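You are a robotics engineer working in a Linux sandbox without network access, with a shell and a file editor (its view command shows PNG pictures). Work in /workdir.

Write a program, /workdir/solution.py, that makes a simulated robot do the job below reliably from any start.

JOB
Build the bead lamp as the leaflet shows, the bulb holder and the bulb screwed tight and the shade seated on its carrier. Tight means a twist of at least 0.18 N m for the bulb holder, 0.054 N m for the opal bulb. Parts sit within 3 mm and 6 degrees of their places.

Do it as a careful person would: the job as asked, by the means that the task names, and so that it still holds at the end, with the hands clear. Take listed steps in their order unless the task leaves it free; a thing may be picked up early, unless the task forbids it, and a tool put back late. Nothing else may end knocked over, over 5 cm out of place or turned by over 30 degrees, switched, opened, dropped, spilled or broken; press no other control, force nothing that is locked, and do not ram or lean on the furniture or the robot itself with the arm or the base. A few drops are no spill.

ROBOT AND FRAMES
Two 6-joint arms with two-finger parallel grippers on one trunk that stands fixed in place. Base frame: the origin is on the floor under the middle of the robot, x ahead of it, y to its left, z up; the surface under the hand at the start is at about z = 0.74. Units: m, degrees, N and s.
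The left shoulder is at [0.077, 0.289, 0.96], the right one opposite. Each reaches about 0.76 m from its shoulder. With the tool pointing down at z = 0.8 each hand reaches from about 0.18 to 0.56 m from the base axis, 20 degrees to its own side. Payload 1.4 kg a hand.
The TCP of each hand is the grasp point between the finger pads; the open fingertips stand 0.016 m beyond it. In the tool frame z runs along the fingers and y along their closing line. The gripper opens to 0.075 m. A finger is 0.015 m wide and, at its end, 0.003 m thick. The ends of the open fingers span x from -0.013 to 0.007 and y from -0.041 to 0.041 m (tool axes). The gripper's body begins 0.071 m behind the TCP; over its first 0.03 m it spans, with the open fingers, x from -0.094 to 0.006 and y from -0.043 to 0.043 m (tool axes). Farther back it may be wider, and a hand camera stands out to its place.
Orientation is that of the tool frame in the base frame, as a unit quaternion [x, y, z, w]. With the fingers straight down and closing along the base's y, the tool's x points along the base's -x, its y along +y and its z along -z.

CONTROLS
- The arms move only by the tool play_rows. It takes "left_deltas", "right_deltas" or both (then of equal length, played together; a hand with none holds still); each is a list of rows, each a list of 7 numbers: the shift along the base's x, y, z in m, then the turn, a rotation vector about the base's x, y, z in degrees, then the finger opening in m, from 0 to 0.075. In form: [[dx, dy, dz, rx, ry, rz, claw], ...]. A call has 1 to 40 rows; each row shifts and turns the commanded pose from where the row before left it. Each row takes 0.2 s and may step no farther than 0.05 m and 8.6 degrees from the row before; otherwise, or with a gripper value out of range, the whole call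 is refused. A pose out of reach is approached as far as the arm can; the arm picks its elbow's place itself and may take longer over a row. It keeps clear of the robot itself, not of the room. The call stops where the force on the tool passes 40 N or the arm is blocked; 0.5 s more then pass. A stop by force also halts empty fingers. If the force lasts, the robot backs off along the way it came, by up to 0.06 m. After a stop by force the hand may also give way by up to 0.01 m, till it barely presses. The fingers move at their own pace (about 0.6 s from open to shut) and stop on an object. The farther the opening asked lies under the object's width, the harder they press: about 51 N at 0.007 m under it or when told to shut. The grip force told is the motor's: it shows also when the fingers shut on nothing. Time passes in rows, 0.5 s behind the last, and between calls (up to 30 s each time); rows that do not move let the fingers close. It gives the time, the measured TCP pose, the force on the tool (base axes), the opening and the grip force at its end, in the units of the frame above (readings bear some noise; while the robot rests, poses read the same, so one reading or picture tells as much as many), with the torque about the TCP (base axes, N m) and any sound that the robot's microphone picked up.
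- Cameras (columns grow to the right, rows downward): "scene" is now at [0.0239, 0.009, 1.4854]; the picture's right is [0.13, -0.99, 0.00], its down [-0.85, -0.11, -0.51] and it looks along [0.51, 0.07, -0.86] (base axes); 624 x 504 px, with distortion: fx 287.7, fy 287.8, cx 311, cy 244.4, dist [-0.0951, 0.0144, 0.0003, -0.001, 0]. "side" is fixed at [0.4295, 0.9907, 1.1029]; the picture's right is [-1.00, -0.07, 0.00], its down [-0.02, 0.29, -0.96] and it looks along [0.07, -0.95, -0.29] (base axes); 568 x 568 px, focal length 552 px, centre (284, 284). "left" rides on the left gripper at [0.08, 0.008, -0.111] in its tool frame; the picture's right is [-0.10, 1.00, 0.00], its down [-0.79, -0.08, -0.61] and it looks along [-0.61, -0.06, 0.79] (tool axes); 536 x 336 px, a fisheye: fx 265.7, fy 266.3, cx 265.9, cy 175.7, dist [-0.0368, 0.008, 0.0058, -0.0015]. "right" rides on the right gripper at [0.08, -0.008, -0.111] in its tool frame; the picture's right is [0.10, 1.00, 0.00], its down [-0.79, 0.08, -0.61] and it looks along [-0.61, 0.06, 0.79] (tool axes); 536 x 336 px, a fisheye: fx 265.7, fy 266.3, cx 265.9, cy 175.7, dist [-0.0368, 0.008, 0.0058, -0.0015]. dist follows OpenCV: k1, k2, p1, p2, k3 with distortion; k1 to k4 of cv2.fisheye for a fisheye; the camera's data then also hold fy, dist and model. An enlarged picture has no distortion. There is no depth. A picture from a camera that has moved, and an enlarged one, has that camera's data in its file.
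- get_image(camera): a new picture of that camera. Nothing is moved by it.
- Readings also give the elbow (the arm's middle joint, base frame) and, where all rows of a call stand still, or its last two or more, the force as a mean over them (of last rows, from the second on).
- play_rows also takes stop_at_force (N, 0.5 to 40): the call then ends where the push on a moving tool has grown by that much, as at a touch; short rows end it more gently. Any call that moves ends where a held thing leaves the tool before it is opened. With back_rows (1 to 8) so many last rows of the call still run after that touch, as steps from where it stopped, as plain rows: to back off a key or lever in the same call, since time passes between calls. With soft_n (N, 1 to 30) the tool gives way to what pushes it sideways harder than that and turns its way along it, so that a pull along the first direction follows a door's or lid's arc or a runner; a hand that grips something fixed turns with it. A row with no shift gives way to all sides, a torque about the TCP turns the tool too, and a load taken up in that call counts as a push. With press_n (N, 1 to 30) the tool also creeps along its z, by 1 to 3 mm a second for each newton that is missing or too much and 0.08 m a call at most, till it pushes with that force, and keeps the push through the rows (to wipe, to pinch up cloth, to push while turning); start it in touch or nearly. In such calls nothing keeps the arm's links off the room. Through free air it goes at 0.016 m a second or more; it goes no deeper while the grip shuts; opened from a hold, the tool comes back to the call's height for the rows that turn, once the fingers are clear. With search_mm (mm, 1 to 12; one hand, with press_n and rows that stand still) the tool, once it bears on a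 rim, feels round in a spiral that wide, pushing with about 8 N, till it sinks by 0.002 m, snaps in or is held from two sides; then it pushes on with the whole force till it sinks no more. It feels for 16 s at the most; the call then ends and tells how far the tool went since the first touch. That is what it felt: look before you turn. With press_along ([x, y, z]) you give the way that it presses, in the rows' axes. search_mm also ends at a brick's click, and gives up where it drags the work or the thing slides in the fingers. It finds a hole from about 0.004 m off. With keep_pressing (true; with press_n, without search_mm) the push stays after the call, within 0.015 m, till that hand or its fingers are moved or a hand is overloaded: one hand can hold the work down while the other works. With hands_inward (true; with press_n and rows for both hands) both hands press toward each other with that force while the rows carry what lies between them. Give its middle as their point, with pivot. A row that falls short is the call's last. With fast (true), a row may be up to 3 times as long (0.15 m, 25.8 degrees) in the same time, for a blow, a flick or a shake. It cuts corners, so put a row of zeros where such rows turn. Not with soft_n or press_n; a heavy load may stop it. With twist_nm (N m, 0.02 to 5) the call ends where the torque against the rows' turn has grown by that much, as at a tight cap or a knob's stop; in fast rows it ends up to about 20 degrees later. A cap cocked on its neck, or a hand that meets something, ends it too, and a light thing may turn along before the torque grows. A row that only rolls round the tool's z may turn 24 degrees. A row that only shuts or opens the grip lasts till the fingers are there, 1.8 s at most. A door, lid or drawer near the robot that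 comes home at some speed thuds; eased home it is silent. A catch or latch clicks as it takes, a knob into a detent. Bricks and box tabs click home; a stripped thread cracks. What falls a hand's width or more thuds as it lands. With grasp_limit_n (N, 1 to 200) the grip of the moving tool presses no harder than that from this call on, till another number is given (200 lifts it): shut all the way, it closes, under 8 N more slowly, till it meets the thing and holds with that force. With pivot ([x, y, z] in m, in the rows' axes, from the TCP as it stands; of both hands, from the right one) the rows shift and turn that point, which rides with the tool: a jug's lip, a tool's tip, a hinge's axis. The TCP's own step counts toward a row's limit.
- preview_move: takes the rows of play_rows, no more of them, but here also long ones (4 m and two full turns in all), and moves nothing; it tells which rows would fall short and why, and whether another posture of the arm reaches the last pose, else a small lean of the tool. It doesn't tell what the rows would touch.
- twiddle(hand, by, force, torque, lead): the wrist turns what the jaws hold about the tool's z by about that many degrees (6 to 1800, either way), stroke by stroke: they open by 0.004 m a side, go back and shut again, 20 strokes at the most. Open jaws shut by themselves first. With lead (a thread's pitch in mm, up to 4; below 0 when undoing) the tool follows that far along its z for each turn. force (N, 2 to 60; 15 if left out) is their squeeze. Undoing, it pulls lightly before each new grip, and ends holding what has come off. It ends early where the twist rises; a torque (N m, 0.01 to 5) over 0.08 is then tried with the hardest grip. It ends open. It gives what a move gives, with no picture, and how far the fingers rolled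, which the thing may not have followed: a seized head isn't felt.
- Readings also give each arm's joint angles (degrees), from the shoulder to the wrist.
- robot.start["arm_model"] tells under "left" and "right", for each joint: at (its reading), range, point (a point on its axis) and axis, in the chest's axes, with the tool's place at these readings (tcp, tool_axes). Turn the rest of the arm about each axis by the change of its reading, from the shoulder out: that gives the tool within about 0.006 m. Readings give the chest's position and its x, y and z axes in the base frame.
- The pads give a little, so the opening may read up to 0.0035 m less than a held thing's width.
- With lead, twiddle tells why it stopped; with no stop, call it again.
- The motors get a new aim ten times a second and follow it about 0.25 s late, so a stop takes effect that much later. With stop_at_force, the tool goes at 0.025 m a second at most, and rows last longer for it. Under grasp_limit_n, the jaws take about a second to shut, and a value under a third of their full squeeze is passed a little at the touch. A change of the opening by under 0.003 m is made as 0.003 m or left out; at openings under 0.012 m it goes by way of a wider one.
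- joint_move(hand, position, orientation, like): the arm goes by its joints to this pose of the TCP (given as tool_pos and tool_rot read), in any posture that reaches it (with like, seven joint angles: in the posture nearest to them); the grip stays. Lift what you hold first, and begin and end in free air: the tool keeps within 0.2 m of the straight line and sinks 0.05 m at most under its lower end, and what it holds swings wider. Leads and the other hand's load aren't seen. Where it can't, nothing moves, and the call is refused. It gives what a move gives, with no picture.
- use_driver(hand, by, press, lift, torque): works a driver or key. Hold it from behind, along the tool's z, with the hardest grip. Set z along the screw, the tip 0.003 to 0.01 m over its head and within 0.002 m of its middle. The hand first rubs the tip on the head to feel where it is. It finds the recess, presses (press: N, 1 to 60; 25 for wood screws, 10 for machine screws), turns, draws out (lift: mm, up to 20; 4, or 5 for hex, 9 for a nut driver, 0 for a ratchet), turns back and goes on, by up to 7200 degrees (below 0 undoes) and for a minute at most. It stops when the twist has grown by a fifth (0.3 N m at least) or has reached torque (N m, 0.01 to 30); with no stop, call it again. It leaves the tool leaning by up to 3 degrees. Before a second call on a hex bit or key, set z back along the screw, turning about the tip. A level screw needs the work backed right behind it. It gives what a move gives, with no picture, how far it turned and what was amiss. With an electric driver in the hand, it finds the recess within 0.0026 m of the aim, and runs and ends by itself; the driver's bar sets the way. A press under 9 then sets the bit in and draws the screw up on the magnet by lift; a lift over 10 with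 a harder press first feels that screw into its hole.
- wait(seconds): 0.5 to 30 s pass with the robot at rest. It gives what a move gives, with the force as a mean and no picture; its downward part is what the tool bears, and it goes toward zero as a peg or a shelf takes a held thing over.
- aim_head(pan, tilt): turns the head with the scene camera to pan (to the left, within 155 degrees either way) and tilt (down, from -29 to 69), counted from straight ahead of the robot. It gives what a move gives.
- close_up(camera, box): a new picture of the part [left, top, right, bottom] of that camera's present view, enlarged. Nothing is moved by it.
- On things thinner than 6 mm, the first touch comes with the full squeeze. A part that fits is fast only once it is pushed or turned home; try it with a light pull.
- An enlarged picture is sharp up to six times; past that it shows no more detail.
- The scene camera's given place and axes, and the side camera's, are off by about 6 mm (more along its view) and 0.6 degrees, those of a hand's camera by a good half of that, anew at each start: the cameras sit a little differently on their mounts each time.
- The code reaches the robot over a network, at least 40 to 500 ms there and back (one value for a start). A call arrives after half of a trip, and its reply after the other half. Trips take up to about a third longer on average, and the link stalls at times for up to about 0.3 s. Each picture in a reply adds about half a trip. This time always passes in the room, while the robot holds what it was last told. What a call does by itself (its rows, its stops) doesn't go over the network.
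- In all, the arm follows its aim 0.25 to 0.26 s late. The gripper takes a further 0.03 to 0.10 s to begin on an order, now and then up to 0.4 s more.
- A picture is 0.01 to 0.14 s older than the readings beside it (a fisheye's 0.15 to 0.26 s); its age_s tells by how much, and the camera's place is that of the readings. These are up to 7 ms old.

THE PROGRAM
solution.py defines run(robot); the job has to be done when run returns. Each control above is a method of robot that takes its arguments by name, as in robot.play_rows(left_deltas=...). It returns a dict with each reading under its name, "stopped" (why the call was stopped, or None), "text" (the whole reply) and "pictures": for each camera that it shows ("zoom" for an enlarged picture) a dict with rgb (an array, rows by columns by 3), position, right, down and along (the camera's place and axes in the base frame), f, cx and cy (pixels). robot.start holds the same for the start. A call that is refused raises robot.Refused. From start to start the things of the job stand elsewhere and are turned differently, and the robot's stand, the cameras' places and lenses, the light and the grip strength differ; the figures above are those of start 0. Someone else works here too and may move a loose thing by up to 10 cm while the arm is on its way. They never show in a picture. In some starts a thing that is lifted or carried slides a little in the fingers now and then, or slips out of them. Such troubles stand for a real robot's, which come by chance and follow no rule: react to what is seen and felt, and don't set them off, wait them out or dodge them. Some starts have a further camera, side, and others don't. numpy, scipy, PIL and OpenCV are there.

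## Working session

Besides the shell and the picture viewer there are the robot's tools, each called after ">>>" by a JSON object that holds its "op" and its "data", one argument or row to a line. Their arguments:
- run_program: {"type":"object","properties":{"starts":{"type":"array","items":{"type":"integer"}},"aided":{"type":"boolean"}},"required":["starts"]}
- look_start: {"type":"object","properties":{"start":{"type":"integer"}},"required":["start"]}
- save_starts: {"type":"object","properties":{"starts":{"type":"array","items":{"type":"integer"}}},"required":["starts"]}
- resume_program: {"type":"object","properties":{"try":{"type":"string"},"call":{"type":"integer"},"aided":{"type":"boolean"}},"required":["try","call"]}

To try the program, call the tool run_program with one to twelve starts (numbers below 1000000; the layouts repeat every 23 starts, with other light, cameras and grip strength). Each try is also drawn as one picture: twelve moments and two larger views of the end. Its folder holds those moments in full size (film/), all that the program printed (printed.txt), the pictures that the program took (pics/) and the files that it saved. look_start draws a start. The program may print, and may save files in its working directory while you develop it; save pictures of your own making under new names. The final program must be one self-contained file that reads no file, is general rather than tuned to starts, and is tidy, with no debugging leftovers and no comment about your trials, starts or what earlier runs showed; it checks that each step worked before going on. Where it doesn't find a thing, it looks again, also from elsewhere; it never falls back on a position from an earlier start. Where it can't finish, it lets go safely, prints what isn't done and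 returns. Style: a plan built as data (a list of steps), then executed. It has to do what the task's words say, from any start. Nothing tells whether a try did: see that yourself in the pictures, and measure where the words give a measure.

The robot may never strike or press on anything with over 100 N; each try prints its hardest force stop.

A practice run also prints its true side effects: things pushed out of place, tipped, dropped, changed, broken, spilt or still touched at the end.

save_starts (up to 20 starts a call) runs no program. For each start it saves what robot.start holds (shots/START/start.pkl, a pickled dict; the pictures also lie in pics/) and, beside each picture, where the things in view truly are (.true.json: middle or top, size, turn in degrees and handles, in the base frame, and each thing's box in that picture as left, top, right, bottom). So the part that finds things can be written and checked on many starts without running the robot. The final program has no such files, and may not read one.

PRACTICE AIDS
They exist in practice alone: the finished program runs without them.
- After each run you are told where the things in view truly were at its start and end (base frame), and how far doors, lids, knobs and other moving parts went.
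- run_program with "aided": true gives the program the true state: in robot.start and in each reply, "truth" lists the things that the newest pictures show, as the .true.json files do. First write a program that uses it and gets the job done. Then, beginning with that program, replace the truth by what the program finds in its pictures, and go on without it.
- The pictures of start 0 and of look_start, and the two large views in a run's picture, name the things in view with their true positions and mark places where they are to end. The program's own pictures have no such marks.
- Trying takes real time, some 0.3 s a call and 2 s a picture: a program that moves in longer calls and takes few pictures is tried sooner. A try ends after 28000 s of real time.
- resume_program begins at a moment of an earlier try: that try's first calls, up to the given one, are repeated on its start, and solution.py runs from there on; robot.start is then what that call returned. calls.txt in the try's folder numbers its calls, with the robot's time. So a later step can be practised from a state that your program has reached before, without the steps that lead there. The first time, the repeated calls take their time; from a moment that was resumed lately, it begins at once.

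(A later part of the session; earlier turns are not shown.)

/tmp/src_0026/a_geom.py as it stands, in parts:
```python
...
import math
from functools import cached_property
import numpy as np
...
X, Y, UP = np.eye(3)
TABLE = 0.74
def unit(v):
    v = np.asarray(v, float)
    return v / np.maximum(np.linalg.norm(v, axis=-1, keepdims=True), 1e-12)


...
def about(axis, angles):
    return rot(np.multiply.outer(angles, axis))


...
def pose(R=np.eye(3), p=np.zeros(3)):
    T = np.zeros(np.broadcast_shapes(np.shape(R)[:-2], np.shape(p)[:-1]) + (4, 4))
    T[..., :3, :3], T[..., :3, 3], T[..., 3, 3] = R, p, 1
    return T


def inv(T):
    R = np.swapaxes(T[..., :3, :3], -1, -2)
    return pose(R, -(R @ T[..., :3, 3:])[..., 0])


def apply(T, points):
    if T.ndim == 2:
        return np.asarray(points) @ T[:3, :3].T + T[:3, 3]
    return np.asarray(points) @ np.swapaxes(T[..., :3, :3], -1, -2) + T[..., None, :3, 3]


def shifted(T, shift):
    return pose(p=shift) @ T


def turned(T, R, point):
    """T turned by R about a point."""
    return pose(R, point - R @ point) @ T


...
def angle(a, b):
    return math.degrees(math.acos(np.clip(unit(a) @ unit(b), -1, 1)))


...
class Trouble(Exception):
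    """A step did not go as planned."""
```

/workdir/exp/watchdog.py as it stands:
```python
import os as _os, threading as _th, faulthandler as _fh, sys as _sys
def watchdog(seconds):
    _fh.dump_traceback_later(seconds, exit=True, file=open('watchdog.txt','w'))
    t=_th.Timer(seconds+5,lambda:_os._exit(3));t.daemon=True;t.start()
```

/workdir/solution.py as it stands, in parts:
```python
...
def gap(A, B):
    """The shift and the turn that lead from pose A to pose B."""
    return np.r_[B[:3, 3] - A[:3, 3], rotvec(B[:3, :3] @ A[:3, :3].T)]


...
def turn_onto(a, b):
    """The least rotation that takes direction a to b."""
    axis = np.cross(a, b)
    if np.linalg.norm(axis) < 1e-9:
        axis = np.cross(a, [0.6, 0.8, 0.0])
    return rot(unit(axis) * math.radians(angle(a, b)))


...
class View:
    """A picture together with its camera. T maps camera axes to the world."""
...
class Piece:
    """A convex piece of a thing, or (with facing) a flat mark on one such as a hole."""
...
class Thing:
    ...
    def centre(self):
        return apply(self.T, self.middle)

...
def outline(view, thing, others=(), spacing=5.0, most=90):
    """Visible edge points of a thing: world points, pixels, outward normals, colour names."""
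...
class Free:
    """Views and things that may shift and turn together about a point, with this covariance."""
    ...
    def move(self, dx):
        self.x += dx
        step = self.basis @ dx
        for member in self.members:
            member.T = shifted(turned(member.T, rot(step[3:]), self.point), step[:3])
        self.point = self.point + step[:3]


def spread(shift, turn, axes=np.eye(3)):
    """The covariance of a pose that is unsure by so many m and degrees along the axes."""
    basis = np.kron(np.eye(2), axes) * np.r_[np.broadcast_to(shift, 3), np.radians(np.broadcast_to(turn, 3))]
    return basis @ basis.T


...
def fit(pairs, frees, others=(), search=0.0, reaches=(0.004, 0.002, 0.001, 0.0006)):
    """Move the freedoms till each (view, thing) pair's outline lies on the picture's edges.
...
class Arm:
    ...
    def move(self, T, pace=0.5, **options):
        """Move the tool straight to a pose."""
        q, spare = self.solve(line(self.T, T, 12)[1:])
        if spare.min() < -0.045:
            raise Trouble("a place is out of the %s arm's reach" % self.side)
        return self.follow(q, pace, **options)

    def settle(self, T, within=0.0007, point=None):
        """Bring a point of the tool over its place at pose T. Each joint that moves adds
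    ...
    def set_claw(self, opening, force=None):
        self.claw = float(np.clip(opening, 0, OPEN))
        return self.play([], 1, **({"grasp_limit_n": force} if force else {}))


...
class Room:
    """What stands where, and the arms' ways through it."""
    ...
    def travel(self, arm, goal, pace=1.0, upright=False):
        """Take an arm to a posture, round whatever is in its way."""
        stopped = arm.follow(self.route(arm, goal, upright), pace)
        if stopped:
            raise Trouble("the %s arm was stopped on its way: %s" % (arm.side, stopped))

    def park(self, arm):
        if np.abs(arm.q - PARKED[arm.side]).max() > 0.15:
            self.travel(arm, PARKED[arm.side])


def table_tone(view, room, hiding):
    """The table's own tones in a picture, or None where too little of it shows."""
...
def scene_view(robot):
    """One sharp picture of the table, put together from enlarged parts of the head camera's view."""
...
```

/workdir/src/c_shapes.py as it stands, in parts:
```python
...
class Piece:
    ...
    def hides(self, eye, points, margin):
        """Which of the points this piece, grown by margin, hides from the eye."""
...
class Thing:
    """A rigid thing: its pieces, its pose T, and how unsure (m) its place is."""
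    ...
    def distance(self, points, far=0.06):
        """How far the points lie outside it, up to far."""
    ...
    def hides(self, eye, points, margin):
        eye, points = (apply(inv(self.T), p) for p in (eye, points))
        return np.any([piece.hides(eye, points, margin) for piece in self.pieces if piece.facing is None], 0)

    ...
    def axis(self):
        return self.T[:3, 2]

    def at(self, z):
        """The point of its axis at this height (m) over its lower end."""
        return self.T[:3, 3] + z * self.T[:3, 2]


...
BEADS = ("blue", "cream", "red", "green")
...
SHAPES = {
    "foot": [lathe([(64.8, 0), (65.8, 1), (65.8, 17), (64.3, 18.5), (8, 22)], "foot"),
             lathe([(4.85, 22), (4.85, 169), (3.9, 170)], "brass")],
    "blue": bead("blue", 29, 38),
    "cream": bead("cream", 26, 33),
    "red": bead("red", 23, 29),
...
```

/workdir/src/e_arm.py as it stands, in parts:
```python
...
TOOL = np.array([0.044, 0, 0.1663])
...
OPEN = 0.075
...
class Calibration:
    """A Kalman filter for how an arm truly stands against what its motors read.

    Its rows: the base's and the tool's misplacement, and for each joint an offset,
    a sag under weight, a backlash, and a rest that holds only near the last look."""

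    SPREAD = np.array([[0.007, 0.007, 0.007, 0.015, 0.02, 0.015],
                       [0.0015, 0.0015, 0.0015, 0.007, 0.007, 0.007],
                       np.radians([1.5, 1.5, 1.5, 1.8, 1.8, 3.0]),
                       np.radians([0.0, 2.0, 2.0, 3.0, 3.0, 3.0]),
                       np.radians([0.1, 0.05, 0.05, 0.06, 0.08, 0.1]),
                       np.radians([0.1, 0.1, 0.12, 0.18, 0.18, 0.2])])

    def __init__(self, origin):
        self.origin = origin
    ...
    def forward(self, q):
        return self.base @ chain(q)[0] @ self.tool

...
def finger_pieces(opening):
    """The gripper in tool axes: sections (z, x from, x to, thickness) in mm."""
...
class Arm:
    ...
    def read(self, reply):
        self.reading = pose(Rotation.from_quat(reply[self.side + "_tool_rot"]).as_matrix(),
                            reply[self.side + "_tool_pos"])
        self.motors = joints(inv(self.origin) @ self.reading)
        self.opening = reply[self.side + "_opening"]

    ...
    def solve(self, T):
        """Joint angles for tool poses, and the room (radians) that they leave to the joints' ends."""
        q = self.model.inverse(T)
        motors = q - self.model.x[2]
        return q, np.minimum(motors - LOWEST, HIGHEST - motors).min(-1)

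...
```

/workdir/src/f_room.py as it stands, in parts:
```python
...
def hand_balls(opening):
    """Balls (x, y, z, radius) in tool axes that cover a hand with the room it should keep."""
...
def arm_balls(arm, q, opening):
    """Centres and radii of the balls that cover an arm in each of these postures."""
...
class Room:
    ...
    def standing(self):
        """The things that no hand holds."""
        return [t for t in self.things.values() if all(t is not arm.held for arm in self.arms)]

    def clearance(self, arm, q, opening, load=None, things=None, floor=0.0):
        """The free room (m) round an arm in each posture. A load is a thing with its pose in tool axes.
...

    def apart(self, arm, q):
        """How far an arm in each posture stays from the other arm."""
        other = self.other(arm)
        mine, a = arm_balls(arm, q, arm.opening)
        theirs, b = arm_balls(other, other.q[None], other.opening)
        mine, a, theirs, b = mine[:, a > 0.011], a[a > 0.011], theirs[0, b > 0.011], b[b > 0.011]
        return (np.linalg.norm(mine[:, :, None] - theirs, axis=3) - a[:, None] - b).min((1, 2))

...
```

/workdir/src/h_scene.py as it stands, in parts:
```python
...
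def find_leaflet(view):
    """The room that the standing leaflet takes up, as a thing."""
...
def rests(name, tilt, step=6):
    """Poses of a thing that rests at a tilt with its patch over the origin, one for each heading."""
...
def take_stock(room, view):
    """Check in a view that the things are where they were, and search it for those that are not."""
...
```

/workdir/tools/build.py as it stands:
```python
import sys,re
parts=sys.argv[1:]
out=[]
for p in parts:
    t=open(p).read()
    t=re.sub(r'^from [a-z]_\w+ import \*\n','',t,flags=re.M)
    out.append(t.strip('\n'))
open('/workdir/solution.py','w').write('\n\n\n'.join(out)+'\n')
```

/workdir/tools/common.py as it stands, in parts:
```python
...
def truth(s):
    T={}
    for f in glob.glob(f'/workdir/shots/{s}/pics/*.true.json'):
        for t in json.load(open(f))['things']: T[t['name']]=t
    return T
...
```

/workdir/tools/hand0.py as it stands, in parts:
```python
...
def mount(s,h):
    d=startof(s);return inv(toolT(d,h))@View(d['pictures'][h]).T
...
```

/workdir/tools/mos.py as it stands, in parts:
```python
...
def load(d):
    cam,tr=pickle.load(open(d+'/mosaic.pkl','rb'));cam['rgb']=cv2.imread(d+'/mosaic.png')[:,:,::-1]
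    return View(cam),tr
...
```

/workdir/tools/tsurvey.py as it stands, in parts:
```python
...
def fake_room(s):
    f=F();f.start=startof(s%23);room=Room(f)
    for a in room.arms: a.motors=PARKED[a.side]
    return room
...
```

```bash
cd /workdir && sed -i 's/^from functools import cached_property/from functools import cache, cached_property/' src/a_geom.py && sed -i 's/SPREAD = np.array(\[\[0.007, 0.007, 0.007/SPREAD = np.array([[0.009, 0.009, 0.007/' src/e_arm.py && cat > src/i_grasp.py <<'E'
from h_scene import *

# Where a part is gripped: height on its axis, how far that lies beyond the TCP, width (m), force (N).
GRIPS = {
    "foot": (0.135, 0.0, 0.0097, 60),
    "blue": (0.019, 0.001, 0.0576, 25),
    "cream": (0.0165, 0.003, 0.0516, 25),
    "red": (0.0145, 0.005, 0.0456, 25),
    "green": (0.012, 0.0075, 0.0396, 25),
    "carrier": (0.010, 0.010, 0.026, 30),
    "holder": (0.028, 0.008, 0.0262, 30),
    "bulb": (0.0475, 0.003, 0.0448, 12),
    "shade": (0.126, 0.003, 0.0534, 20),
}
# Heights (m) of a part's lower end over the table: where it meets the lamp,
# the highest at which it may be let go, and where it ends up.
LEVELS = {
    "blue": (0.17, 0.14, 0.022),
    "cream": (0.17, 0.14, 0.06),
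    "red": (0.17, 0.14, 0.093),
    "green": (0.17, 0.14, 0.122),
    "carrier": (0.17, 0.148, 0.146),
    "holder": (0.17, 0.165, 0.161),
    "bulb": (0.203, 0.193, 0.187),
    "shade": (0.257, 0.148, 0.1486),
}
SCREWED = ("holder", "bulb")
LEANS = np.radians(np.arange(-135, 136, 3))
SPINS = pose(about(UP, np.radians(np.arange(0, 360, 15))))
BACK = 0.07


def gape(name):
    """How wide the fingers open for a part."""
    return min(OPEN, GRIPS[name][2] + 0.028)


def backed(T, by):
    return T @ pose(p=-by * UP)


@cache
def grasps(name):
    """Tool poses in a part's own axes, one for each lean against its axis that leaves the hand clear of it."""
    height, depth, _, _ = GRIPS[name]
    poses = pose(about(Y, -LEANS) @ np.diag([-1.0, 1, -1]), height * UP) @ pose(p=[0.001, 0, -depth])
    poses = SPINS[3] @ poses if name == "carrier" else poses
    balls = hand_balls(gape(name))
    points = apply(np.array([poses, backed(poses, 0.02)]), balls[:, :3])
    free = Thing(name, SHAPES[name]).distance(points.reshape(-1, 3)).reshape(points.shape[:-1]) - balls[:, 3]
    return poses[free.min((0, 2)) > 0.001]


def upright(T):
    return abs(T[2, 2]) > 0.9


def alike(name, T):
    """The poses in which a part looks as at T, and in which it can be gripped along its y."""
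    if upright(T):
        poses = T @ (SPINS[::6] if name == "carrier" else SPINS)
    else:
        y = unit(np.cross(UP, T[:3, 2]))
        poses = pose(np.c_[np.cross(y, T[:3, 2]), y, T[:3, 2]], T[:3, 3]) @ SPINS[::12]
    if name in BEADS and not upright(T):
        poses = np.vstack([poses, poses @ pose(about(Y, np.pi), 2 * GRIPS[name][0] * UP)])
    return poses


def effort(room, arm, stages, opening, things, checked):
    """How awkward it is for an arm to pass through each series of tool poses; infinite if it cannot.

    stages has the series along its first axis; the first few (checked) must be clear of the things."""
    shape = stages.shape[1:-2]
    stages = stages.reshape(len(stages), -1, 4, 4)
    cost = np.full(stages.shape[1], np.inf)
    wrists = apply(stages[0], -TOOL[None])[:, 0] - arm.origin[:3, 3]
    near = np.linalg.norm(stages[0, :, :2, 3] - arm.origin[:2, 3], axis=1)
    able = np.flatnonzero((near > 0.17) & (stages[0, :, 2, 2] < 0.1) & (np.linalg.norm(wrists, axis=1) < 0.61))
    if len(able):
        q, spare = arm.solve(stages[:, able])
        keep = (spare.min(0) > 0) & (np.ptp(q, axis=0).max(1) < 1.0)
        able, q, spare = able[keep], q[:, keep], spare.min(0)[keep]
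    if len(able):
        centres, radii = arm_balls(arm, q[0], opening)
        keep = (centres[..., 2] - radii).min(1) > TABLE
        able, q, spare = able[keep], q[:, keep], spare[keep]
    if len(able):
        free = np.min([room.clearance(arm, q[k], opening, things=things, floor=0.012) for k in range(checked)], 0)
        wrist = q[0, :, 4:] ** 2 @ [0.3, 0.15]
        cost[able] = np.where(free > 0.001, wrist + 0.04 / (spare + 0.04) + 150 * np.maximum(0.012 - free, 0)
                              + 10 * np.maximum(0.03 - free, 0) + 0.6 * (1 + stages[0, able, 2, 2]), np.inf)
    return cost.reshape(shape)


def around(room, thing):
    return [other for other in room.standing() if other is not thing]


def table_effort(room, arm, thing, poses, grips):
    """For each grip and each pose of a part on the table: the effort of taking or leaving it there."""
    T = poses[None] @ grips[:, None]
    stages = np.array([T, backed(T, BACK / 2), backed(T, BACK), shifted(T, 0.03 * UP)])
    return effort(room, arm, stages, gape(thing.name), around(room, thing), 3)


def on_lamp(room, height):
    """The poses of a part at a height on the lamp's axis."""
    return pose(p=room.things["foot"].at(height)) @ SPINS


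def lamp_effort(room, arm, thing, grips):
    """For each grip and each of a part's poses on the lamp: the effort of putting it there."""
    meet, leave, _ = LEVELS[thing.name]
    T = on_lamp(room, leave)[None] @ grips[:, None]
    over = shifted(T, (meet - leave + 0.02) * UP)
    stages = np.array([T, backed(T, 0.04), over, (T + over) / 2])
    cost = effort(room, arm, stages, gape(thing.name), around(room, thing), 2)
    if thing.name in SCREWED:
        lean = np.degrees(np.arccos(-T[..., 2, 2].clip(-1, 1)))
        cost += np.where(lean > MOST_LEAN[thing.name], np.inf, lean / 20)
    return cost


MOST_LEAN = {"holder": 10, "bulb": 35}
E
cat > src/j_plan.py <<'E'
from i_grasp import *

HANDLING = 3.0


def elbow_room(room, points, things):
    """How far places on the table lie from the things and from the table's edge."""
    free = [thing.distance(points + z * UP, 0.3) for thing in things + room.fixtures[1:] for z in (0.01, 0.15)]
    return np.min(free + [points[:, 0] - room.front + 0.015], 0)


def places(room, step):
    x, y = np.meshgrid(np.arange(room.front + 0.06, 0.56, step), np.arange(-0.44, 0.5, step))
    return np.c_[x.ravel(), y.ravel(), np.full(x.size, TABLE)]


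def stops(room, thing):
    """Where a part can be put down on its way: for each stop, the poses that are alike there."""
    points = places(room, 0.02)
    free = elbow_room(room, points, around(room, thing)) - thing.radius
    shifts = []
    for aim in [(0.34, y) for y in (-0.32, -0.16, 0, 0.16, 0.32)] + [(0.44, y) for y in (-0.25, 0, 0.25)]:
        score = np.minimum(free, 0.07) - 0.25 * np.linalg.norm(points[:, :2] - aim, axis=1) - (free < 0.012)
        for shift in shifts:
            score -= np.linalg.norm(points[:, :2] - shift[:2], axis=1) < 0.06
        if score.max() > -0.5:
            shifts.append(points[score.argmax()] * [1, 1, 0])
    tilts = {"holder": (0, 90), "bulb": (71,)}.get(thing.name, (0,))
    poses = np.vstack([rests(thing.name, tilt, 30) for tilt in tilts])
    return [alike(thing.name, shifted(T, shift)) for shift in shifts for T in poses]


def stop_efforts(room, arm, thing, nodes, grips):
    """The least effort for each grip at each of the stops."""
    cost = table_effort(room, arm, thing, np.vstack(nodes), grips)
    return np.minimum.reduceat(cost, np.cumsum([0] + [len(node) for node in nodes[:-1]]), axis=1)


class Way:
    """The cheapest way of a part to its goal, with stops on the table for a change of grip or hand.

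    goal(arm, grips) gives the effort at the goal for each grip and each of the poses there."""

    def __init__(self, room, thing, goal):
        self.room, self.thing, self.goal = room, thing, goal
        self.grips = grasps(thing.name)
        self.ends = np.array([goal(arm, self.grips).min(1) for arm in room.arms])
        self.nodes, self.rest = [], np.zeros(0)

    def add_stops(self):
        """Work out the stops and the effort that remains from each."""
        self.nodes = stops(self.room, self.thing)
        if not self.nodes:
            return
        efforts = np.array([stop_efforts(self.room, arm, self.thing, self.nodes, self.grips) for arm in self.room.arms])
        for _ in range(4):
            self.rest = (efforts + self.ends[..., None]).min((0, 1)) + HANDLING
            self.ends = np.minimum(self.ends, (efforts + self.rest).min(2))

    def start(self, penalty=0.0):
        """The arm and the tool's pose, in the part's axes, to take the part with, and the whole effort."""
        poses = alike(self.thing.name, self.thing.T)
        here = np.array([table_effort(self.room, arm, self.thing, poses, self.grips) for arm in self.room.arms]) + penalty
        if (here.min(2) + self.ends).min() > here.min() + HANDLING + 1.5:
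            self.add_stops()
        cost = here + self.ends[..., None]
        side, grip, spin = np.unravel_index(cost.argmin(), cost.shape)
        if not np.isfinite(cost.min()):
            raise Trouble("no hand can get the %s to its place" % self.thing.name)
        return self.room.arms[side], poses[spin], self.grips[grip], cost.min()

    def onward(self, arm):
        """The pose at which the arm should put the part down, or None if it can take it to its goal."""
        grip = inv(arm.grip)[None]
        direct = self.goal(arm, grip).min()
        if direct > HANDLING + 3 and not self.nodes:
            self.add_stops()
        if self.nodes:
            cost = table_effort(self.room, arm, self.thing, np.vstack(self.nodes), grip)[0]
            cost += np.repeat(self.rest, [len(node) for node in self.nodes])
            if cost.min() < direct:
                return np.vstack(self.nodes)[cost.argmin()]
        if not np.isfinite(direct):
            raise Trouble("the %s lies badly in the fingers" % self.thing.name)
        return None


def watch_posture(room, arm, point, postures):
    """A posture from which an arm's camera sees a point from the side while the other arm passes the postures."""
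    other = room.other(arm)
    bearing, rise, apart, lean = (a.ravel() for a in np.meshgrid(
        np.radians(np.arange(0, 360, 15)), np.radians([12, 22, 32]), [0.22, 0.26, 0.31], np.radians([10, 22, 34, 46])))
    R = about(UP, bearing) @ about(Y, -lean) @ np.diag([-1.0, 1, -1])
    rays = (about(UP, bearing) @ about(Y, rise))[..., 0]
    T = pose(R, point - apart[:, None] * rays - R @ arm.mount[:3, 3])
    cost = effort(room, arm, T[None], OPEN, room.standing(), 1)
    able = np.flatnonzero(np.isfinite(cost))
    if not len(able):
        return None
    T, rays, q = T[able], rays[able], arm.solve(T[able])[0]
    seen = apply(inv(T @ arm.mount), point[None])[:, 0]
    below = np.degrees(np.arctan2(seen[:, 1], seen[:, 2]))
    theirs = (other.model.forward(postures[0]) @ other.mount)[:3, 3] - point
    across = np.abs(np.cross(unit(rays * [1, 1, 0]), unit(theirs * [1, 1, 0]))[:, 2])
    free = np.min([room.apart(arm, q, posture) for posture in postures] + [room.clearance(arm, q, OPEN) + 0.01], 0)
    cost = cost[able] + 4 * (1 - across) + 12 * apart[able] + rise[able] + 0.2 * np.maximum(np.abs(below + 4) - 14, 0)
    cost += np.where(free < 0.03, np.inf, 60 * np.maximum(0.06 - free, 0)) + 0.3 * np.abs(q - arm.q).max(1)
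    hand = Thing("hand", finger_pieces(other.opening), other.model.forward(postures[0]))
    for i in np.argsort(cost)[:40]:
        eye = (T[i] @ arm.mount)[:3, 3]
        front = point - 0.02 * rays[i] - [[0, 0, 0], [0, 0, 0.02]]
        hiding = [hand] + [thing for thing in room.standing() if thing not in room.lamp]
        if np.isfinite(cost[i]) and not any(thing.hides(eye, front, 0.002).any() for thing in hiding):
            return q[i]
    return None
E
python3 - <<'E'
s=open('/workdir/src/f_room.py').read()
s=s.replace('''    def apart(self, arm, q):
        """How far an arm in each posture stays from the other arm."""''','''    def apart(self, arm, q, posture=None):
        """How far an arm in each posture stays from the other arm, as it stands or in the given posture."""''')
s=s.replace("arm_balls(other, other.q[None], other.opening)","arm_balls(other, (other.q if posture is None else posture)[None], other.opening)")
open('/workdir/src/f_room.py','w').write(s)
E
cat > /tmp/t7.py <<'E'
import sys;sys.path.insert(0,'/workdir/tools')
from tsurvey import *
from j_plan import *
room=fake_room(6);Ts,room.front,fx=pickle.load(open('/workdir/shots/layout6.pkl','rb'));room.fixtures+=fx
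room.things={n:Thing(n,SHAPES[n],T) for n,T in Ts.items()}
f=room.things['foot'];f.T=pose(p=[.334,-.108,TABLE]);room.lamp=[f]
print({n:len(grasps(n)) for n in GRIPS})
for n in LEVELS:
    t=room.things[n];t0=time.time()
    w=Way(room,t,lambda a,g:lamp_effort(room,a,t,g))
    for k in range(4):
        try: arm,P,G,c=w.start()
        except Trouble as e: print(e);break
        arm.grip=inv(G);nxt=w.onward(arm)
        print(n,arm.side,'lean %.0f'%angle(-G[:3,2],UP),'tool %.0f'%angle(-(P@G)[:3,2],UP),'cost %.1f'%c,None if nxt is None else (nxt[:3,3].round(2),nxt[:3,2].round(2)),'%.1fs'%(time.time()-t0))
        if nxt is None: break
        t.T=nxt;w=Way(room,t,lambda a,g:lamp_effort(room,a,t,g))
    c=lamp_effort(room,arm,t,G[None])[0];T=on_lamp(room,LEVELS[n][0])[c.argmin()]@G
    t0=time.time();q=watch_posture(room,room.other(arm),f.at(LEVELS[n][0]),[arm.solve(T)[0]]);print('   watch',None if q is None else np.degrees(q).round(),'%.1fs'%(time.time()-t0))
    t.T=on_lamp(room,LEVELS[n][2])[0];room.lamp.append(t)
E
timeout 500 python3 /tmp/t7.py
```

```text
{'foot': 70, 'blue': 91, 'cream': 91, 'red': 91, 'green': 91, 'carrier': 38, 'holder': 91, 'bulb': 91, 'shade': 66}
blue right lean 36 tool 36 cost 0.6 None 0.3s
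   watch [-46.  -2.  23.  26. -20.  21.] 0.1s
cream left lean 21 tool 21 cost 0.4 None 0.2s
   watch [ 64. -35.  54.  36. -33.  38.] 0.1s
red left lean 21 tool 21 cost 0.4 None 0.2s
   watch [ 64. -35.  54.  36. -33.  38.] 0.1s
green right lean 12 tool 12 cost 0.4 None 0.3s
   watch [-66.  -4.  36.  14.  15. -15.] 0.1s
carrier left lean 21 tool 21 cost 0.7 None 0.2s
   watch [  9. -32.  43.  46.  34. -41.] 0.1s
holder right lean 129 tool 39 cost 8.8 (array([0.33, 0.14, 0.75]), array([0.5 , 0.87, 0.  ])) 2.7s
holder left lean 48 tool 42 cost 4.7 (array([0.34, 0.08, 0.74]), array([0., 0., 1.])) 5.3s
holder right lean 3 tool 3 cost 0.6 None 5.7s
   watch [-66.  -4.  36.  14.  15. -15.] 0.1s
no hand can get the bulb to its place
   watch [-66.  -6.  30.  22.  15. -15.] 0.1s
shade right lean 39 tool 39 cost 0.5 None 0.1s
   watch [-45.  -5.  16.  37. -21.  22.] 0.1s
```

```bash
cd /workdir && cat >> /tmp/t7.py <<'E'
t=room.things['bulb'];room.lamp.remove(t);t.T=Ts['bulb'];del room.things['shade']
G=grasps('bulb');print(t.T.round(3))
for a in room.arms:
    print(a.side,lamp_effort(room,a,t,G).min(1)[30:62].round(1))
    print(table_effort(room,a,t,alike('bulb',t.T),G).min(1).round(1))
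    nodes=stops(room,t);print(stop_efforts(room,a,t,nodes,G).min(1).round(1))
E
sed -i 's/^for n in LEVELS:/for n in LEVELS:\n    if 1: t=room.things[n];t.T=on_lamp(room,LEVELS[n][2])[0];room.lamp.append(t);continue/' /tmp/t7.py; timeout 500 python3 /tmp/t7.py
```

```text
{'foot': 70, 'blue': 91, 'cream': 91, 'red': 91, 'green': 91, 'carrier': 38, 'holder': 91, 'bulb': 91, 'shade': 66}
[[-0.057  0.985 -0.165  0.564]
 [-0.321 -0.175 -0.931 -0.022]
 [-0.945  0.     0.326  0.747]
 [ 0.     0.     0.     1.   ]]
right [inf inf inf inf 2.5 2.3 2.2 2.  1.9 1.7 1.6 1.5 1.5 1.5 1.7 inf inf 0.9 0.8 0.9 1.  1.1 1.3 1.4 1.6 1.7 1.9 inf inf inf inf inf]
[inf inf inf inf inf inf inf inf inf inf inf inf inf inf inf inf inf inf inf inf inf inf inf inf inf inf inf inf 1.  0.9 0.9 0.9 0.9 0.9 0.9 1.  1.  1.1 1.1 1.2 inf inf
 inf inf inf inf inf inf inf inf inf inf inf inf inf inf inf inf inf inf inf inf inf inf inf inf inf inf inf inf inf inf inf inf inf inf inf inf inf inf inf inf inf inf
 inf inf inf inf inf inf inf]
[inf inf inf inf inf inf 0.7 0.6 0.6 0.5 0.5 0.4 0.4 0.4 0.3 0.3 0.2 0.2 0.2 0.2 0.2 0.2 0.2 0.2 0.2 0.2 0.2 0.2 0.2 0.2 0.2 0.2 0.2 0.3 0.3 0.3 0.3 0.4 0.4 0.5 inf inf
 inf inf inf inf inf inf inf inf inf inf inf 0.7 0.6 0.6 0.6 0.5 0.4 0.4 0.4 0.3 0.3 0.2 0.2 0.2 0.2 0.2 0.2 0.2 0.2 0.2 0.2 0.2 0.2 0.2 0.2 0.2 0.2 0.2 0.2 0.3 0.3 0.3
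 0.4 0.4 0.4 inf inf inf inf]
left [inf inf inf inf 2.8 2.8 3.  3.  inf inf inf inf inf inf inf inf inf inf inf inf inf inf inf 1.5 1.6 1.7 1.9 inf inf inf inf inf]
[inf inf inf inf inf inf inf inf inf inf inf inf inf inf inf inf inf inf inf inf inf inf inf inf inf inf inf inf inf inf inf inf inf inf inf inf inf inf inf inf inf inf
 inf inf inf inf inf inf inf inf inf inf inf inf inf inf inf inf inf inf inf inf inf inf inf inf inf inf inf inf inf inf inf inf inf inf inf inf inf inf inf inf inf inf
 inf inf inf inf inf inf inf]
[inf inf inf inf inf inf 0.7 0.6 0.6 0.5 0.5 0.4 0.4 0.4 0.3 0.3 0.2 0.2 0.2 0.2 0.2 0.2 0.2 0.2 0.2 0.2 0.2 0.2 0.2 0.2 0.2 0.2 0.3 0.3 0.3 0.3 0.4 0.4 0.4 0.6 inf inf
 inf inf inf inf inf inf inf inf inf inf inf 0.7 0.6 0.6 0.5 0.5 0.4 0.4 0.4 0.3 0.3 0.2 0.2 0.2 0.2 0.2 0.2 0.2 0.2 0.2 0.2 0.2 0.2 0.2 0.2 0.2 0.2 0.2 0.3 0.3 0.3 0.3
 0.4 0.4 0.5 inf inf inf inf]
```

```bash
cd /workdir && python3 - <<'E'
s=open('/workdir/src/i_grasp.py').read()
a=s.index("@cache");b=s.index("def upright")
s=s[:a]+'''def clear_of(pieces, poses, opening):
    """Which of the tool poses, and the way into them, leave the hand clear of the pieces."""
    balls = hand_balls(opening)
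    points = apply(np.array([poses, backed(poses, 0.02)]), balls[:, :3])
    free = Thing("part", pieces).distance(points.reshape(-1, 3)).reshape(points.shape[:-1]) - balls[:, 3]
    return free.min((0, 2)) > 0.001


@cache
def grasps(name):
    """Tool poses in a part's own axes, at all leans against its axis. The bulb's globe can be taken askew too."""
    height, depth, width, _ = GRIPS[name]
    poses = pose(about(Y, -LEANS) @ np.diag([-1.0, 1, -1]), height * UP) @ pose(p=[0.001, 0, -depth])
    if name == "carrier":
        poses = SPINS[3] @ poses
    if name == "bulb":
        ups = about(Y, np.radians([-71, 71]))[..., 2]
        askew = np.vstack([turned(poses[poses[:, :3, 2] @ up < -0.55][::2], about(up, turn), height * UP)
                           for up in ups for turn in np.radians([-54, -36, -18, 18, 36, 54])])
        poses = np.vstack([poses, askew[clear_of(SHAPES[name][1:], askew, width)]])
    return poses[clear_of(SHAPES[name], poses, gape(name))]


'''+s[b:]
open('/workdir/src/i_grasp.py','w').write(s)
E
python3 - <<'E'
s=open('/tmp/t7.py').read()
s=s[:s.index("t=room.things['bulb'];room.lamp.remove")].replace("if 1: t=","if n!='bulb' and n!='shade': t=")
open('/tmp/t7.py','w').write(s)
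E
timeout 500 python3 /tmp/t7.py
```

```text
{'foot': 70, 'blue': 91, 'cream': 91, 'red': 91, 'green': 91, 'carrier': 38, 'holder': 91, 'bulb': 189, 'shade': 66}
bulb left lean 99 tool 34 cost 6.4 (array([0.44, 0.28, 0.75]), array([-0.  , -0.95,  0.33])) 3.5s
bulb right lean 24 tool 53 cost 2.3 None 3.8s
   watch [-28.  39. -32.  84. -34.  92.] 0.1s
shade right lean 39 tool 39 cost 0.5 None 0.1s
   watch [-45.  -5.  16.  37. -21.  22.] 0.1s
```

```bash
cd /workdir && cat > src/k_skills.py <<'E'
from j_plan import *


def surround(thing, grow=1.6):
    return thing.centre + grow * (apply(thing.T, thing.dots) - thing.centre)


def straightened(thing, axis, point):
    """A thing's pose with its lower end at the point and its axis turned, the least it can, to this one."""
    return pose(turn_onto(thing.axis, axis) @ thing.T[:3, :3], point)


def see_held(room, arms, slip, close=None):
    """Measure how the first arm holds its part. Gives the shares of all things in view."""
    thing = arms[0].held
    if close is None and thing.radius < 0.06:
        close = surround(thing)
    for slip in (slip, 0.012):
        shares = look(room, arms, thing, close, slip)
        if shares.get(thing, 0.0) > 0.45:
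            return shares
    raise Trouble("the %s doesn't show in the fingers" % thing.name)


def take(room, arm, thing, P, G):
    """Take a part, whose pose is P, with the tool at G in its axes. False if it turns out to lie elsewhere."""
    _, _, width, force = GRIPS[thing.name]
    room.park(room.other(arm))
    thing.T, arm.claw = P, OPEN
    room.travel(arm, arm.solve(backed(P @ G, BACK))[0])
    for back, thing.doubt in ((0.03, 0.006), (0.0, 0.002)):
        close = surround(thing) if not upright(P) else None
        if look(room, [arm], thing, close).get(thing, 0.0) < 0.5:
            raise Trouble("the %s is not where it was" % thing.name)
        if np.linalg.norm(gap(P, thing.T) * [1, 1, 1, 0.06, 0.06, 0.06]) > 0.015:
            return False
        arm.claw = gape(thing.name)
        arm.move(backed(thing.T @ G, back), 0.5 if back else 0.3, free=bool(back), rest=2 if back else 1)
    arm.settle(thing.T @ G, 0.0012)
    arm.set_claw(0.0, force)
    if not width - 0.006 < arm.opening < width + 0.004:
        raise Trouble("the fingers missed the %s" % thing.name)
    T = arm.T
    thing.T = shifted(thing.T, T[:3, 1] * ((T[:3, 3] - thing.at(GRIPS[thing.name][0])) @ T[:3, 1]))
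    arm.held, arm.grip, arm.width = thing, inv(T) @ thing.T, arm.opening
    if thing.name == "foot":
        arm.move(T, push=9 * UP, free=False)
    arm.move(shifted(T, 0.04 * UP), 0.4, rest=2)
    see_held(room, [arm], 0.003)
    return True


def let_go(arm, back=0.04):
    thing, arm.held = arm.held, None
    arm.set_claw(gape(thing.name))
    arm.move(backed(arm.T, back), rest=2, push=np.zeros(3))


def put_down(room, arm, P):
    """Put the held part on the table at pose P."""
    thing = arm.held
    heavy = thing.name == "foot"
    room.travel(arm, arm.solve(shifted(P @ inv(arm.grip), 0.035 * UP))[0], 0.5 if heavy else 1.0, heavy)
    see_held(room, [arm], 0.003)
    P = straightened(thing, P[:3, 2], P[:3, 3])
    T = P @ inv(arm.grip)
    arm.move(shifted(T, 0.006 * UP), 0.3)
    if heavy:
        arm.bias *= 0
    else:
        arm.settle(shifted(T, 0.006 * UP), 0.0015)
    arm.move(shifted(T, (0.0 if heavy else -0.002) * UP), 0.15, push=np.zeros(3), free=False)
    let_go(arm)
    thing.T, thing.doubt = P, 0.006
    close = surround(thing) if not upright(P) else None
    if look(room, [arm], thing, close).get(thing, 0.0) < 0.5:
        raise Trouble("the %s did not stay where it was put" % thing.name)


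def fetch(room, thing, goal):
    """Get a part into a hand that can take it to its goal, by way of stops on the table. Gives that arm."""
    for _ in range(7):
        way = Way(room, thing, goal)
        arm, P, G, _ = way.start()
        if take(room, arm, thing, P, G):
            stop = way.onward(arm)
            if stop is None:
                return arm
            put_down(room, arm, stop)
    raise Trouble("the %s can't be got into a fitting grip" % thing.name)


def tool_over_lamp(room, arm, height):
    """The tool's pose that holds its part upright on the lamp's axis at a height."""
    return straightened(arm.held, UP, room.things["foot"].at(height)) @ inv(arm.grip)


def see_over_lamp(room, arms, slip):
    """Measure the held part against the lamp."""
    thing, foot = arms[0].held, room.things["foot"]
    meet = LEVELS[thing.name][0]
    close = np.vstack([thing.at(z) + np.array([[x, y, 0] for x in (-1, 1) for y in (-1, 1)]) * min(thing.radius, 0.04)
                       for z in (0, 0.06 if thing.name == "bulb" else 0.04)] + [foot.at(meet - 0.06)])
    shares = see_held(room, arms, slip, close)
    if max(shares.get(part, 0.0) for part in room.lamp) < 0.55:
        raise Trouble("the lamp is not where it was")


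def call_watcher(room, arm, postures, height):
    """Have the other arm's camera watch the lamp from the side, if it can. Gives the arms that look."""
    other = room.other(arm)
    q = watch_posture(room, other, room.things["foot"].at(height), postures)
    if q is None:
        return [arm]
    other.claw = OPEN
    room.travel(other, q)
    return [arm, other]


def hover(room, arm, watched):
    """Bring the held part over the lamp. Gives the arms that look."""
    thing, foot = arm.held, room.things["foot"]
    meet, leave, _ = LEVELS[thing.name]
    cost = lamp_effort(room, arm, thing, inv(arm.grip)[None])[0]
    T = on_lamp(room, meet + 0.025)[cost.argmin()] @ inv(arm.grip)
    room.travel(arm, arm.solve(T)[0])
    postures = arm.solve(np.array([shifted(T, -dz * UP) for dz in (0.02, 0.0, meet + 0.025 - leave)]))[0]
    arms = call_watcher(room, arm, postures, meet) if watched else [arm]
    foot.doubt = 0.005
    see_over_lamp(room, arms, 0.003)
    arm.move(tool_over_lamp(room, arm, meet + 0.01), 0.3, rest=2)
    see_over_lamp(room, arms, 0.001)
    return arms
E
cat > exp/dev.py <<'E'
import pickle as _pk, time as _time
NAMES={'weighted lamp foot':'foot','blue lamp bead':'blue','cream lamp bead':'cream','red lamp bead':'red','green lamp bead':'green','brass shade carrier':'carrier','coiled rope shade':'shade','bulb holder':'holder','opal bulb':'bulb','drilled bulb block':'block'}
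np.set_printoptions(precision=2,suppress=True,linewidth=170)
_LOG=open('log.txt','w',buffering=1)
def log(*a): print(*a,file=_LOG)
MM=np.array([1e3,1e3,1e3,57.3,57.3,57.3])
def draw_view(v,things):
    im=v.rgb[:,:,::-1].copy()
    for t in things:
        for p in outline(v,t,things)[1]: cv2.circle(im,tuple(int(x) for x in (p*16)),14,(0,255,0),-1,cv2.LINE_AA,4)
    return im
class Spy:
    """logs every call"""
    def __init__(s,robot):
        s._r=robot;s.start=robot.start;s.Refused=robot.Refused;s.n=0;s.truth={};s.last=robot.start;s.note(robot.start)
    def note(s,r):
        for t in r.get('truth') or []:
            if t['name'] in NAMES: s.truth[NAMES[t['name']]]=t
    def __getattr__(s,name):
        f=getattr(s._r,name)
        def g(**k):
            r=f(**k);s.n+=1;s.note(r)
            if 't' in r: s.last=r
            if name not in('get_image','close_up'):
                side='left' if 'left_deltas' in k or k.get('hand')=='left' else 'right'
                opts={a:b for a,b in k.items() if 'deltas' not in a}
                extra=[l for l in r['text'].split('\n') if l and not l.startswith(('t:','left_','right_','chest','head pan','left joints','right joints'))]
                log('  #%d t=%.1f %s %s%d'%(s.n,r.get('t',0),name[:4],side[0],len(k.get(side+'_deltas',[]))),opts or '',r.get(side+'_tool_pos'),'F',r.get(side+'_force'),'M',r.get(side+'_moment'),r.get(side+'_opening'),r.get(side+'_gripper_force'),r['stopped'] or '',' | '.join(extra)[:400])
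            return r
        return g
_look,_match=look,match
_count=[0];_last=[None]
def match(room,eyes,*a,**k):
    r=_match(room,eyes,*a,**k);_last[0]=eyes,r[1];return r
def look(room,arms,*a,**k):
    T0=[x.T for x in arms];t0=_time.process_time()
    old={n:t.centre for n,t in room.things.items()};g0=arms[0].grip
    r=_look(room,arms,*a,**k);_count[0]+=1
    log('look%d'%_count[0],' '.join('%s %s'%(x.side[0],(gap(T,x.T)*MM).round(1).tolist()) for x,T in zip(arms,T0)),' '.join('%s%.0f'%(t.name[:3],100*s) for t,s in r.items()),
        'grip %s'%(gap(g0,arms[0].grip)*MM).round(1).tolist() if arms[0].held is not None else '',
        {n[:3]:(1e3*(t.centre-old[n])).round(1).tolist() for n,t in room.things.items() if np.linalg.norm(t.centre-old[n])>0.0012 and t not in room.lamp[1:] and t is not arms[0].held} or '','%.1fs'%(_time.process_time()-t0))
    eyes,ev=_last[0];ims=[draw_view(v,ev) for e in eyes for v in e.views];h=max(i.shape[0] for i in ims)
    cv2.imwrite('look%03d.jpg'%_count[0],np.hstack([np.pad(i,((0,h-i.shape[0]),(0,0),(0,0))) for i in ims]))
    return r
_survey=survey;_sc=[0]
def survey(room):
    t0=_time.process_time();v=_survey(room);_sc[0]+=1
    log('SURVEY',_sc[0],'front %.3f'%room.front,{n:t.centre.round(3).tolist()+[round(angle(t.axis,UP))] for n,t in room.things.items()},'%.1fs'%(_time.process_time()-t0))
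    cv2.imwrite('survey%d.jpg'%_sc[0],draw_view(v,list(room.things.values())))
    if _sc[0]==1 and len(room.robot.truth)>7:
        cv2.imwrite('mosaic.png',v.rgb[:,:,::-1]);T=View(room.robot.start['pictures']['scene']).T
        _pk.dump(({n:t.T for n,t in room.things.items()},room.front,[(t.pieces[0].points,t.T) for t in room.fixtures[1:]]),open('layout.pkl','wb'))
    return v
def save(room,name):
    d=dict(n=room.robot.n,things={n:t.T for n,t in room.things.items()},lamp=[t.name for t in room.lamp],front=room.front,head=room.head,fixtures=[(t.pieces[0].points,t.T) for t in room.fixtures[1:]],
      start={k:v for k,v in room.robot.start.items() if k!='truth'},
      arms=[dict({k:v for k,v in a.__dict__.items() if k not in('robot','model','held')},x=a.model.x,P=a.model.P,held=a.held and a.held.name) for a in room.arms])
    _pk.dump(d,open(name+'.pkl','wb'));log('SAVED',name,room.robot.n)
def restore(robot,run,name):
    robot=Spy(robot);d=_pk.load(open('/workdir/runs/%s/%s.pkl'%(run,name),'rb'));robot.n=d['n']
    robot.start=d.get('start') or _pk.load(open('/workdir/shots/6/start.pkl','rb'));room=Room(robot)
    room.things={n:Thing(n,SHAPES[n],T) for n,T in d['things'].items()};room.lamp=[room.things[n] for n in d['lamp']];room.front=d['front'];room.head=d.get('head')
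    for t in room.things.values(): t.doubt=0.001
    room.fixtures+=[Thing('leaflet',[Piece(p,None)],T) for p,T in d.get('fixtures',[])]
    for a,s in zip(room.arms,d['arms']):
        a.model.x,a.model.P=s.pop('x'),s.pop('P');h=s.pop('held');a.__dict__.update(s);a.held=room.things[h] if h else None
    return room
def lag(arm): return np.degrees(arm.command-arm.motors-arm.bias)
E
cat > tools/mk.sh <<'E'
cd /workdir; python3 tools/build.py src/[a-z]_*.py exp/watchdog.py exp/dev.py "$@" && (cd /tmp; PYTHONDONTWRITEBYTECODE=1 python3 -c "import sys;sys.path.insert(0,'/workdir');import solution") && wc -l solution.py; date
E
cat > tools/lg.sh <<'E'
# usage: lg.sh [run] [grep -v pattern] [width]
cd /workdir; r=${1:-$(ls runs | tail -1)}; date; grep -vE "${2:-^zzz}" runs/$r/log.txt | cut -c1-${3:-220}
E
cat > exp/e5.py <<'E'
def run(robot):
    watchdog(700)
    room=restore(robot,'013_start6','carrier');R,L=room.arms;robot=room.robot
    try:
        for n in('holder','bulb'): del room.things[n]
        room.park(L);v=scene_view(robot);v.table=table_tone(v,room,room.standing());room.fixtures+=find_leaflet(v)
        th=list(room.things.values());fit([(v,t) for t in th if t.name in('foot','shade','block')],[Free([v],v.T[:3,3],spread(0.007,0.6))],th,0.02,(0.005,0.003,0.002));room.head=v.T
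        take_stock(room,v);cv2.imwrite('survey0.jpg',draw_view(v,list(room.things.values())));log(list(room.things))
        t=room.things['holder']
        arm=fetch(room,t,lambda a,g:lamp_effort(room,a,t,g));save(room,'hheld')
        arms=hover(room,arm,True);save(room,'hover')
        for k in range(2):
            T=tool_over_lamp(room,arm,0.173);arm.move(T,0.15,rest=2);arm.settle(T,0.0005,t.at(0));log('align',gap(arm.T,T)*MM)
            see_over_lamp(room,arms,0.0005);T=tool_over_lamp(room,arm,0.173);log('align',gap(arm.T,T)*MM)
            if np.linalg.norm(gap(t.T,T@arm.grip)[:2])<0.0007: break
        T=tool_over_lamp(room,arm,0.163);arm.move(T,0.08,free=False,rest=2);log('down',gap(t.T,T@arm.grip)*MM,lag(arm))
        see_over_lamp(room,arms,0.001);log('down',gap(t.T,tool_over_lamp(room,arm,0.163)@arm.grip)*MM);save(room,'touch')
    except Trouble as e: print('Trouble',e);log('TROUBLE',e)
    room.robot.get_image(camera='scene')
E
sh tools/mk.sh exp/e5.py
```

```text
1793 solution.py
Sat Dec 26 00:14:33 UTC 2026
```

>>> {"op": "resume_program", "data": {
  "try": "013_start6",
  "call": 171
}}

```text
start 6: the program ran to its end; ended at 337 s after 23 calls; force stops 0; side effects: bl holder is still touched; picture: runs/014_start6/film.png
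truly, at the start (base frame, m): weighted lamp foot middle [0.45, 0.12, 0.825], turned -90.0 degrees; blue lamp bead middle [0.288, 0.27, 0.759], turned 71.0 degrees; cream lamp bead middle [0.404, 0.233, 0.756], turned -7.0 degrees; red lamp bead middle [0.564, 0.26, 0.754], turned -97.0 degrees; green lamp bead middle [0.327, 0.068, 0.752], turned -104.0 degrees; brass shade carrier middle [0.4, 0.512, 0.748], turned -142.0 degrees; coiled rope shade middle [0.562, -0.247, 0.806], turned 131.0 degrees; bulb holder middle [0.582, 0.069, 0.753], turned -178.0 degrees; opal bulb middle [0.556, -0.062, 0.757], turned 22.0 degrees; drilled bulb block middle [0.47, -0.03, 0.751], turned -90.0 degrees
truly, at the end (base frame, m): weighted lamp foot middle [0.334, -0.108, 0.825], turned -106.0 degrees; blue lamp bead middle [0.334, -0.108, 0.781], turned 73.0 degrees; cream lamp bead middle [0.334, -0.108, 0.816], turned -57.0 degrees; red lamp bead middle [0.334, -0.108, 0.847], turned -149.0 degrees; green lamp bead middle [0.334, -0.108, 0.874], turned -119.0 degrees; brass shade carrier middle [0.334, -0.108, 0.894], turned 163.0 degrees; coiled rope shade middle [0.562, -0.247, 0.806], turned 131.0 degrees; bulb holder middle [0.577, 0.065, 0.776], turned 55.0 degrees; opal bulb middle [0.556, -0.062, 0.757], turned 22.0 degrees; drilled bulb block middle [0.47, -0.03, 0.751], turned -90.0 degrees; leaflet middle [0.735, 0.372, 0.873], turned -86.0 degrees
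Trouble the holder lies badly in the fingers
```

```bash
sh /workdir/tools/lg.sh
```

```text
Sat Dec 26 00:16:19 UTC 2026
  #172 t=304.7 play l25  [0.1444, 0.4655, 0.9945] F [1.8, 2.5, 2.9] M [0.0, -0.06, 0.02] 0.0498 0.1  
['foot', 'blue', 'cream', 'red', 'green', 'carrier', 'shade', 'block', 'bulb', 'holder']
  #180 t=317.1 play r21  [0.5163, -0.3105, 1.2084] F [3.6, -0.1, 4.8] M [0.06, 0.06, -0.03] 0.0747 0.0  
  #181 t=322.2 play r21  [0.542, 0.0542, 0.8147] F [4.0, 1.8, 1.3] M [-0.1, 0.09, 0.02] 0.0747 0.1  
look1 r [1.1, 1.0, 3.0, 0.3, -0.3, 0.0] bul96 hol65  {'bul': [1.1, -1.5, -0.1], 'hol': [-2.1, -2.5, -0.1]} 0.4s
  #184 t=325.5 play r7  [0.5659, 0.0582, 0.7824] F [-7.9, -4.8, 0.2] M [0.02, -0.05, -0.04] 0.0547 0.1  
look2 r [-1.2, 1.3, 0.7, 0.1, -0.0, -0.1] bul82 hol66   0.2s
  #187 t=329.4 play r11  [0.5849, 0.0664, 0.7607] F [-1.4, -0.6, 0.0] M [-0.03, -0.01, -0.03] 0.0547 0.1  
  #188 t=330.5 play r2  [0.5853, 0.0665, 0.7636] F [-6.6, -4.4, 0.2] M [-0.02, -0.08, -0.05] 0.0547 0.1  
  #189 t=331.6 play r2  [0.5843, 0.0653, 0.7608] F [0.6, 1.0, 0.9] M [0.05, -0.05, -0.05] 0.0547 0.1  
  #190 t=334.0 play r1 {'grasp_limit_n': 30} [0.5822, 0.0639, 0.7576] F [10.9, 7.4, -0.1] M [-0.07, -0.01, 0.0] 0.0262 26.9  
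  #191 t=336.1 play r6  [0.5772, 0.0601, 0.7804] F [0.0, 0.4, -3.1] M [0.07, -0.04, -0.01] 0.0262 27.1  
look3 r [-0.2, -0.6, 0.3, -0.0, 0.0, -0.1] bul81 hol80 grip [0.1, -0.2, -1.1, -0.2, 0.6, -0.3]  0.2s
TROUBLE the holder lies badly in the fingers
```

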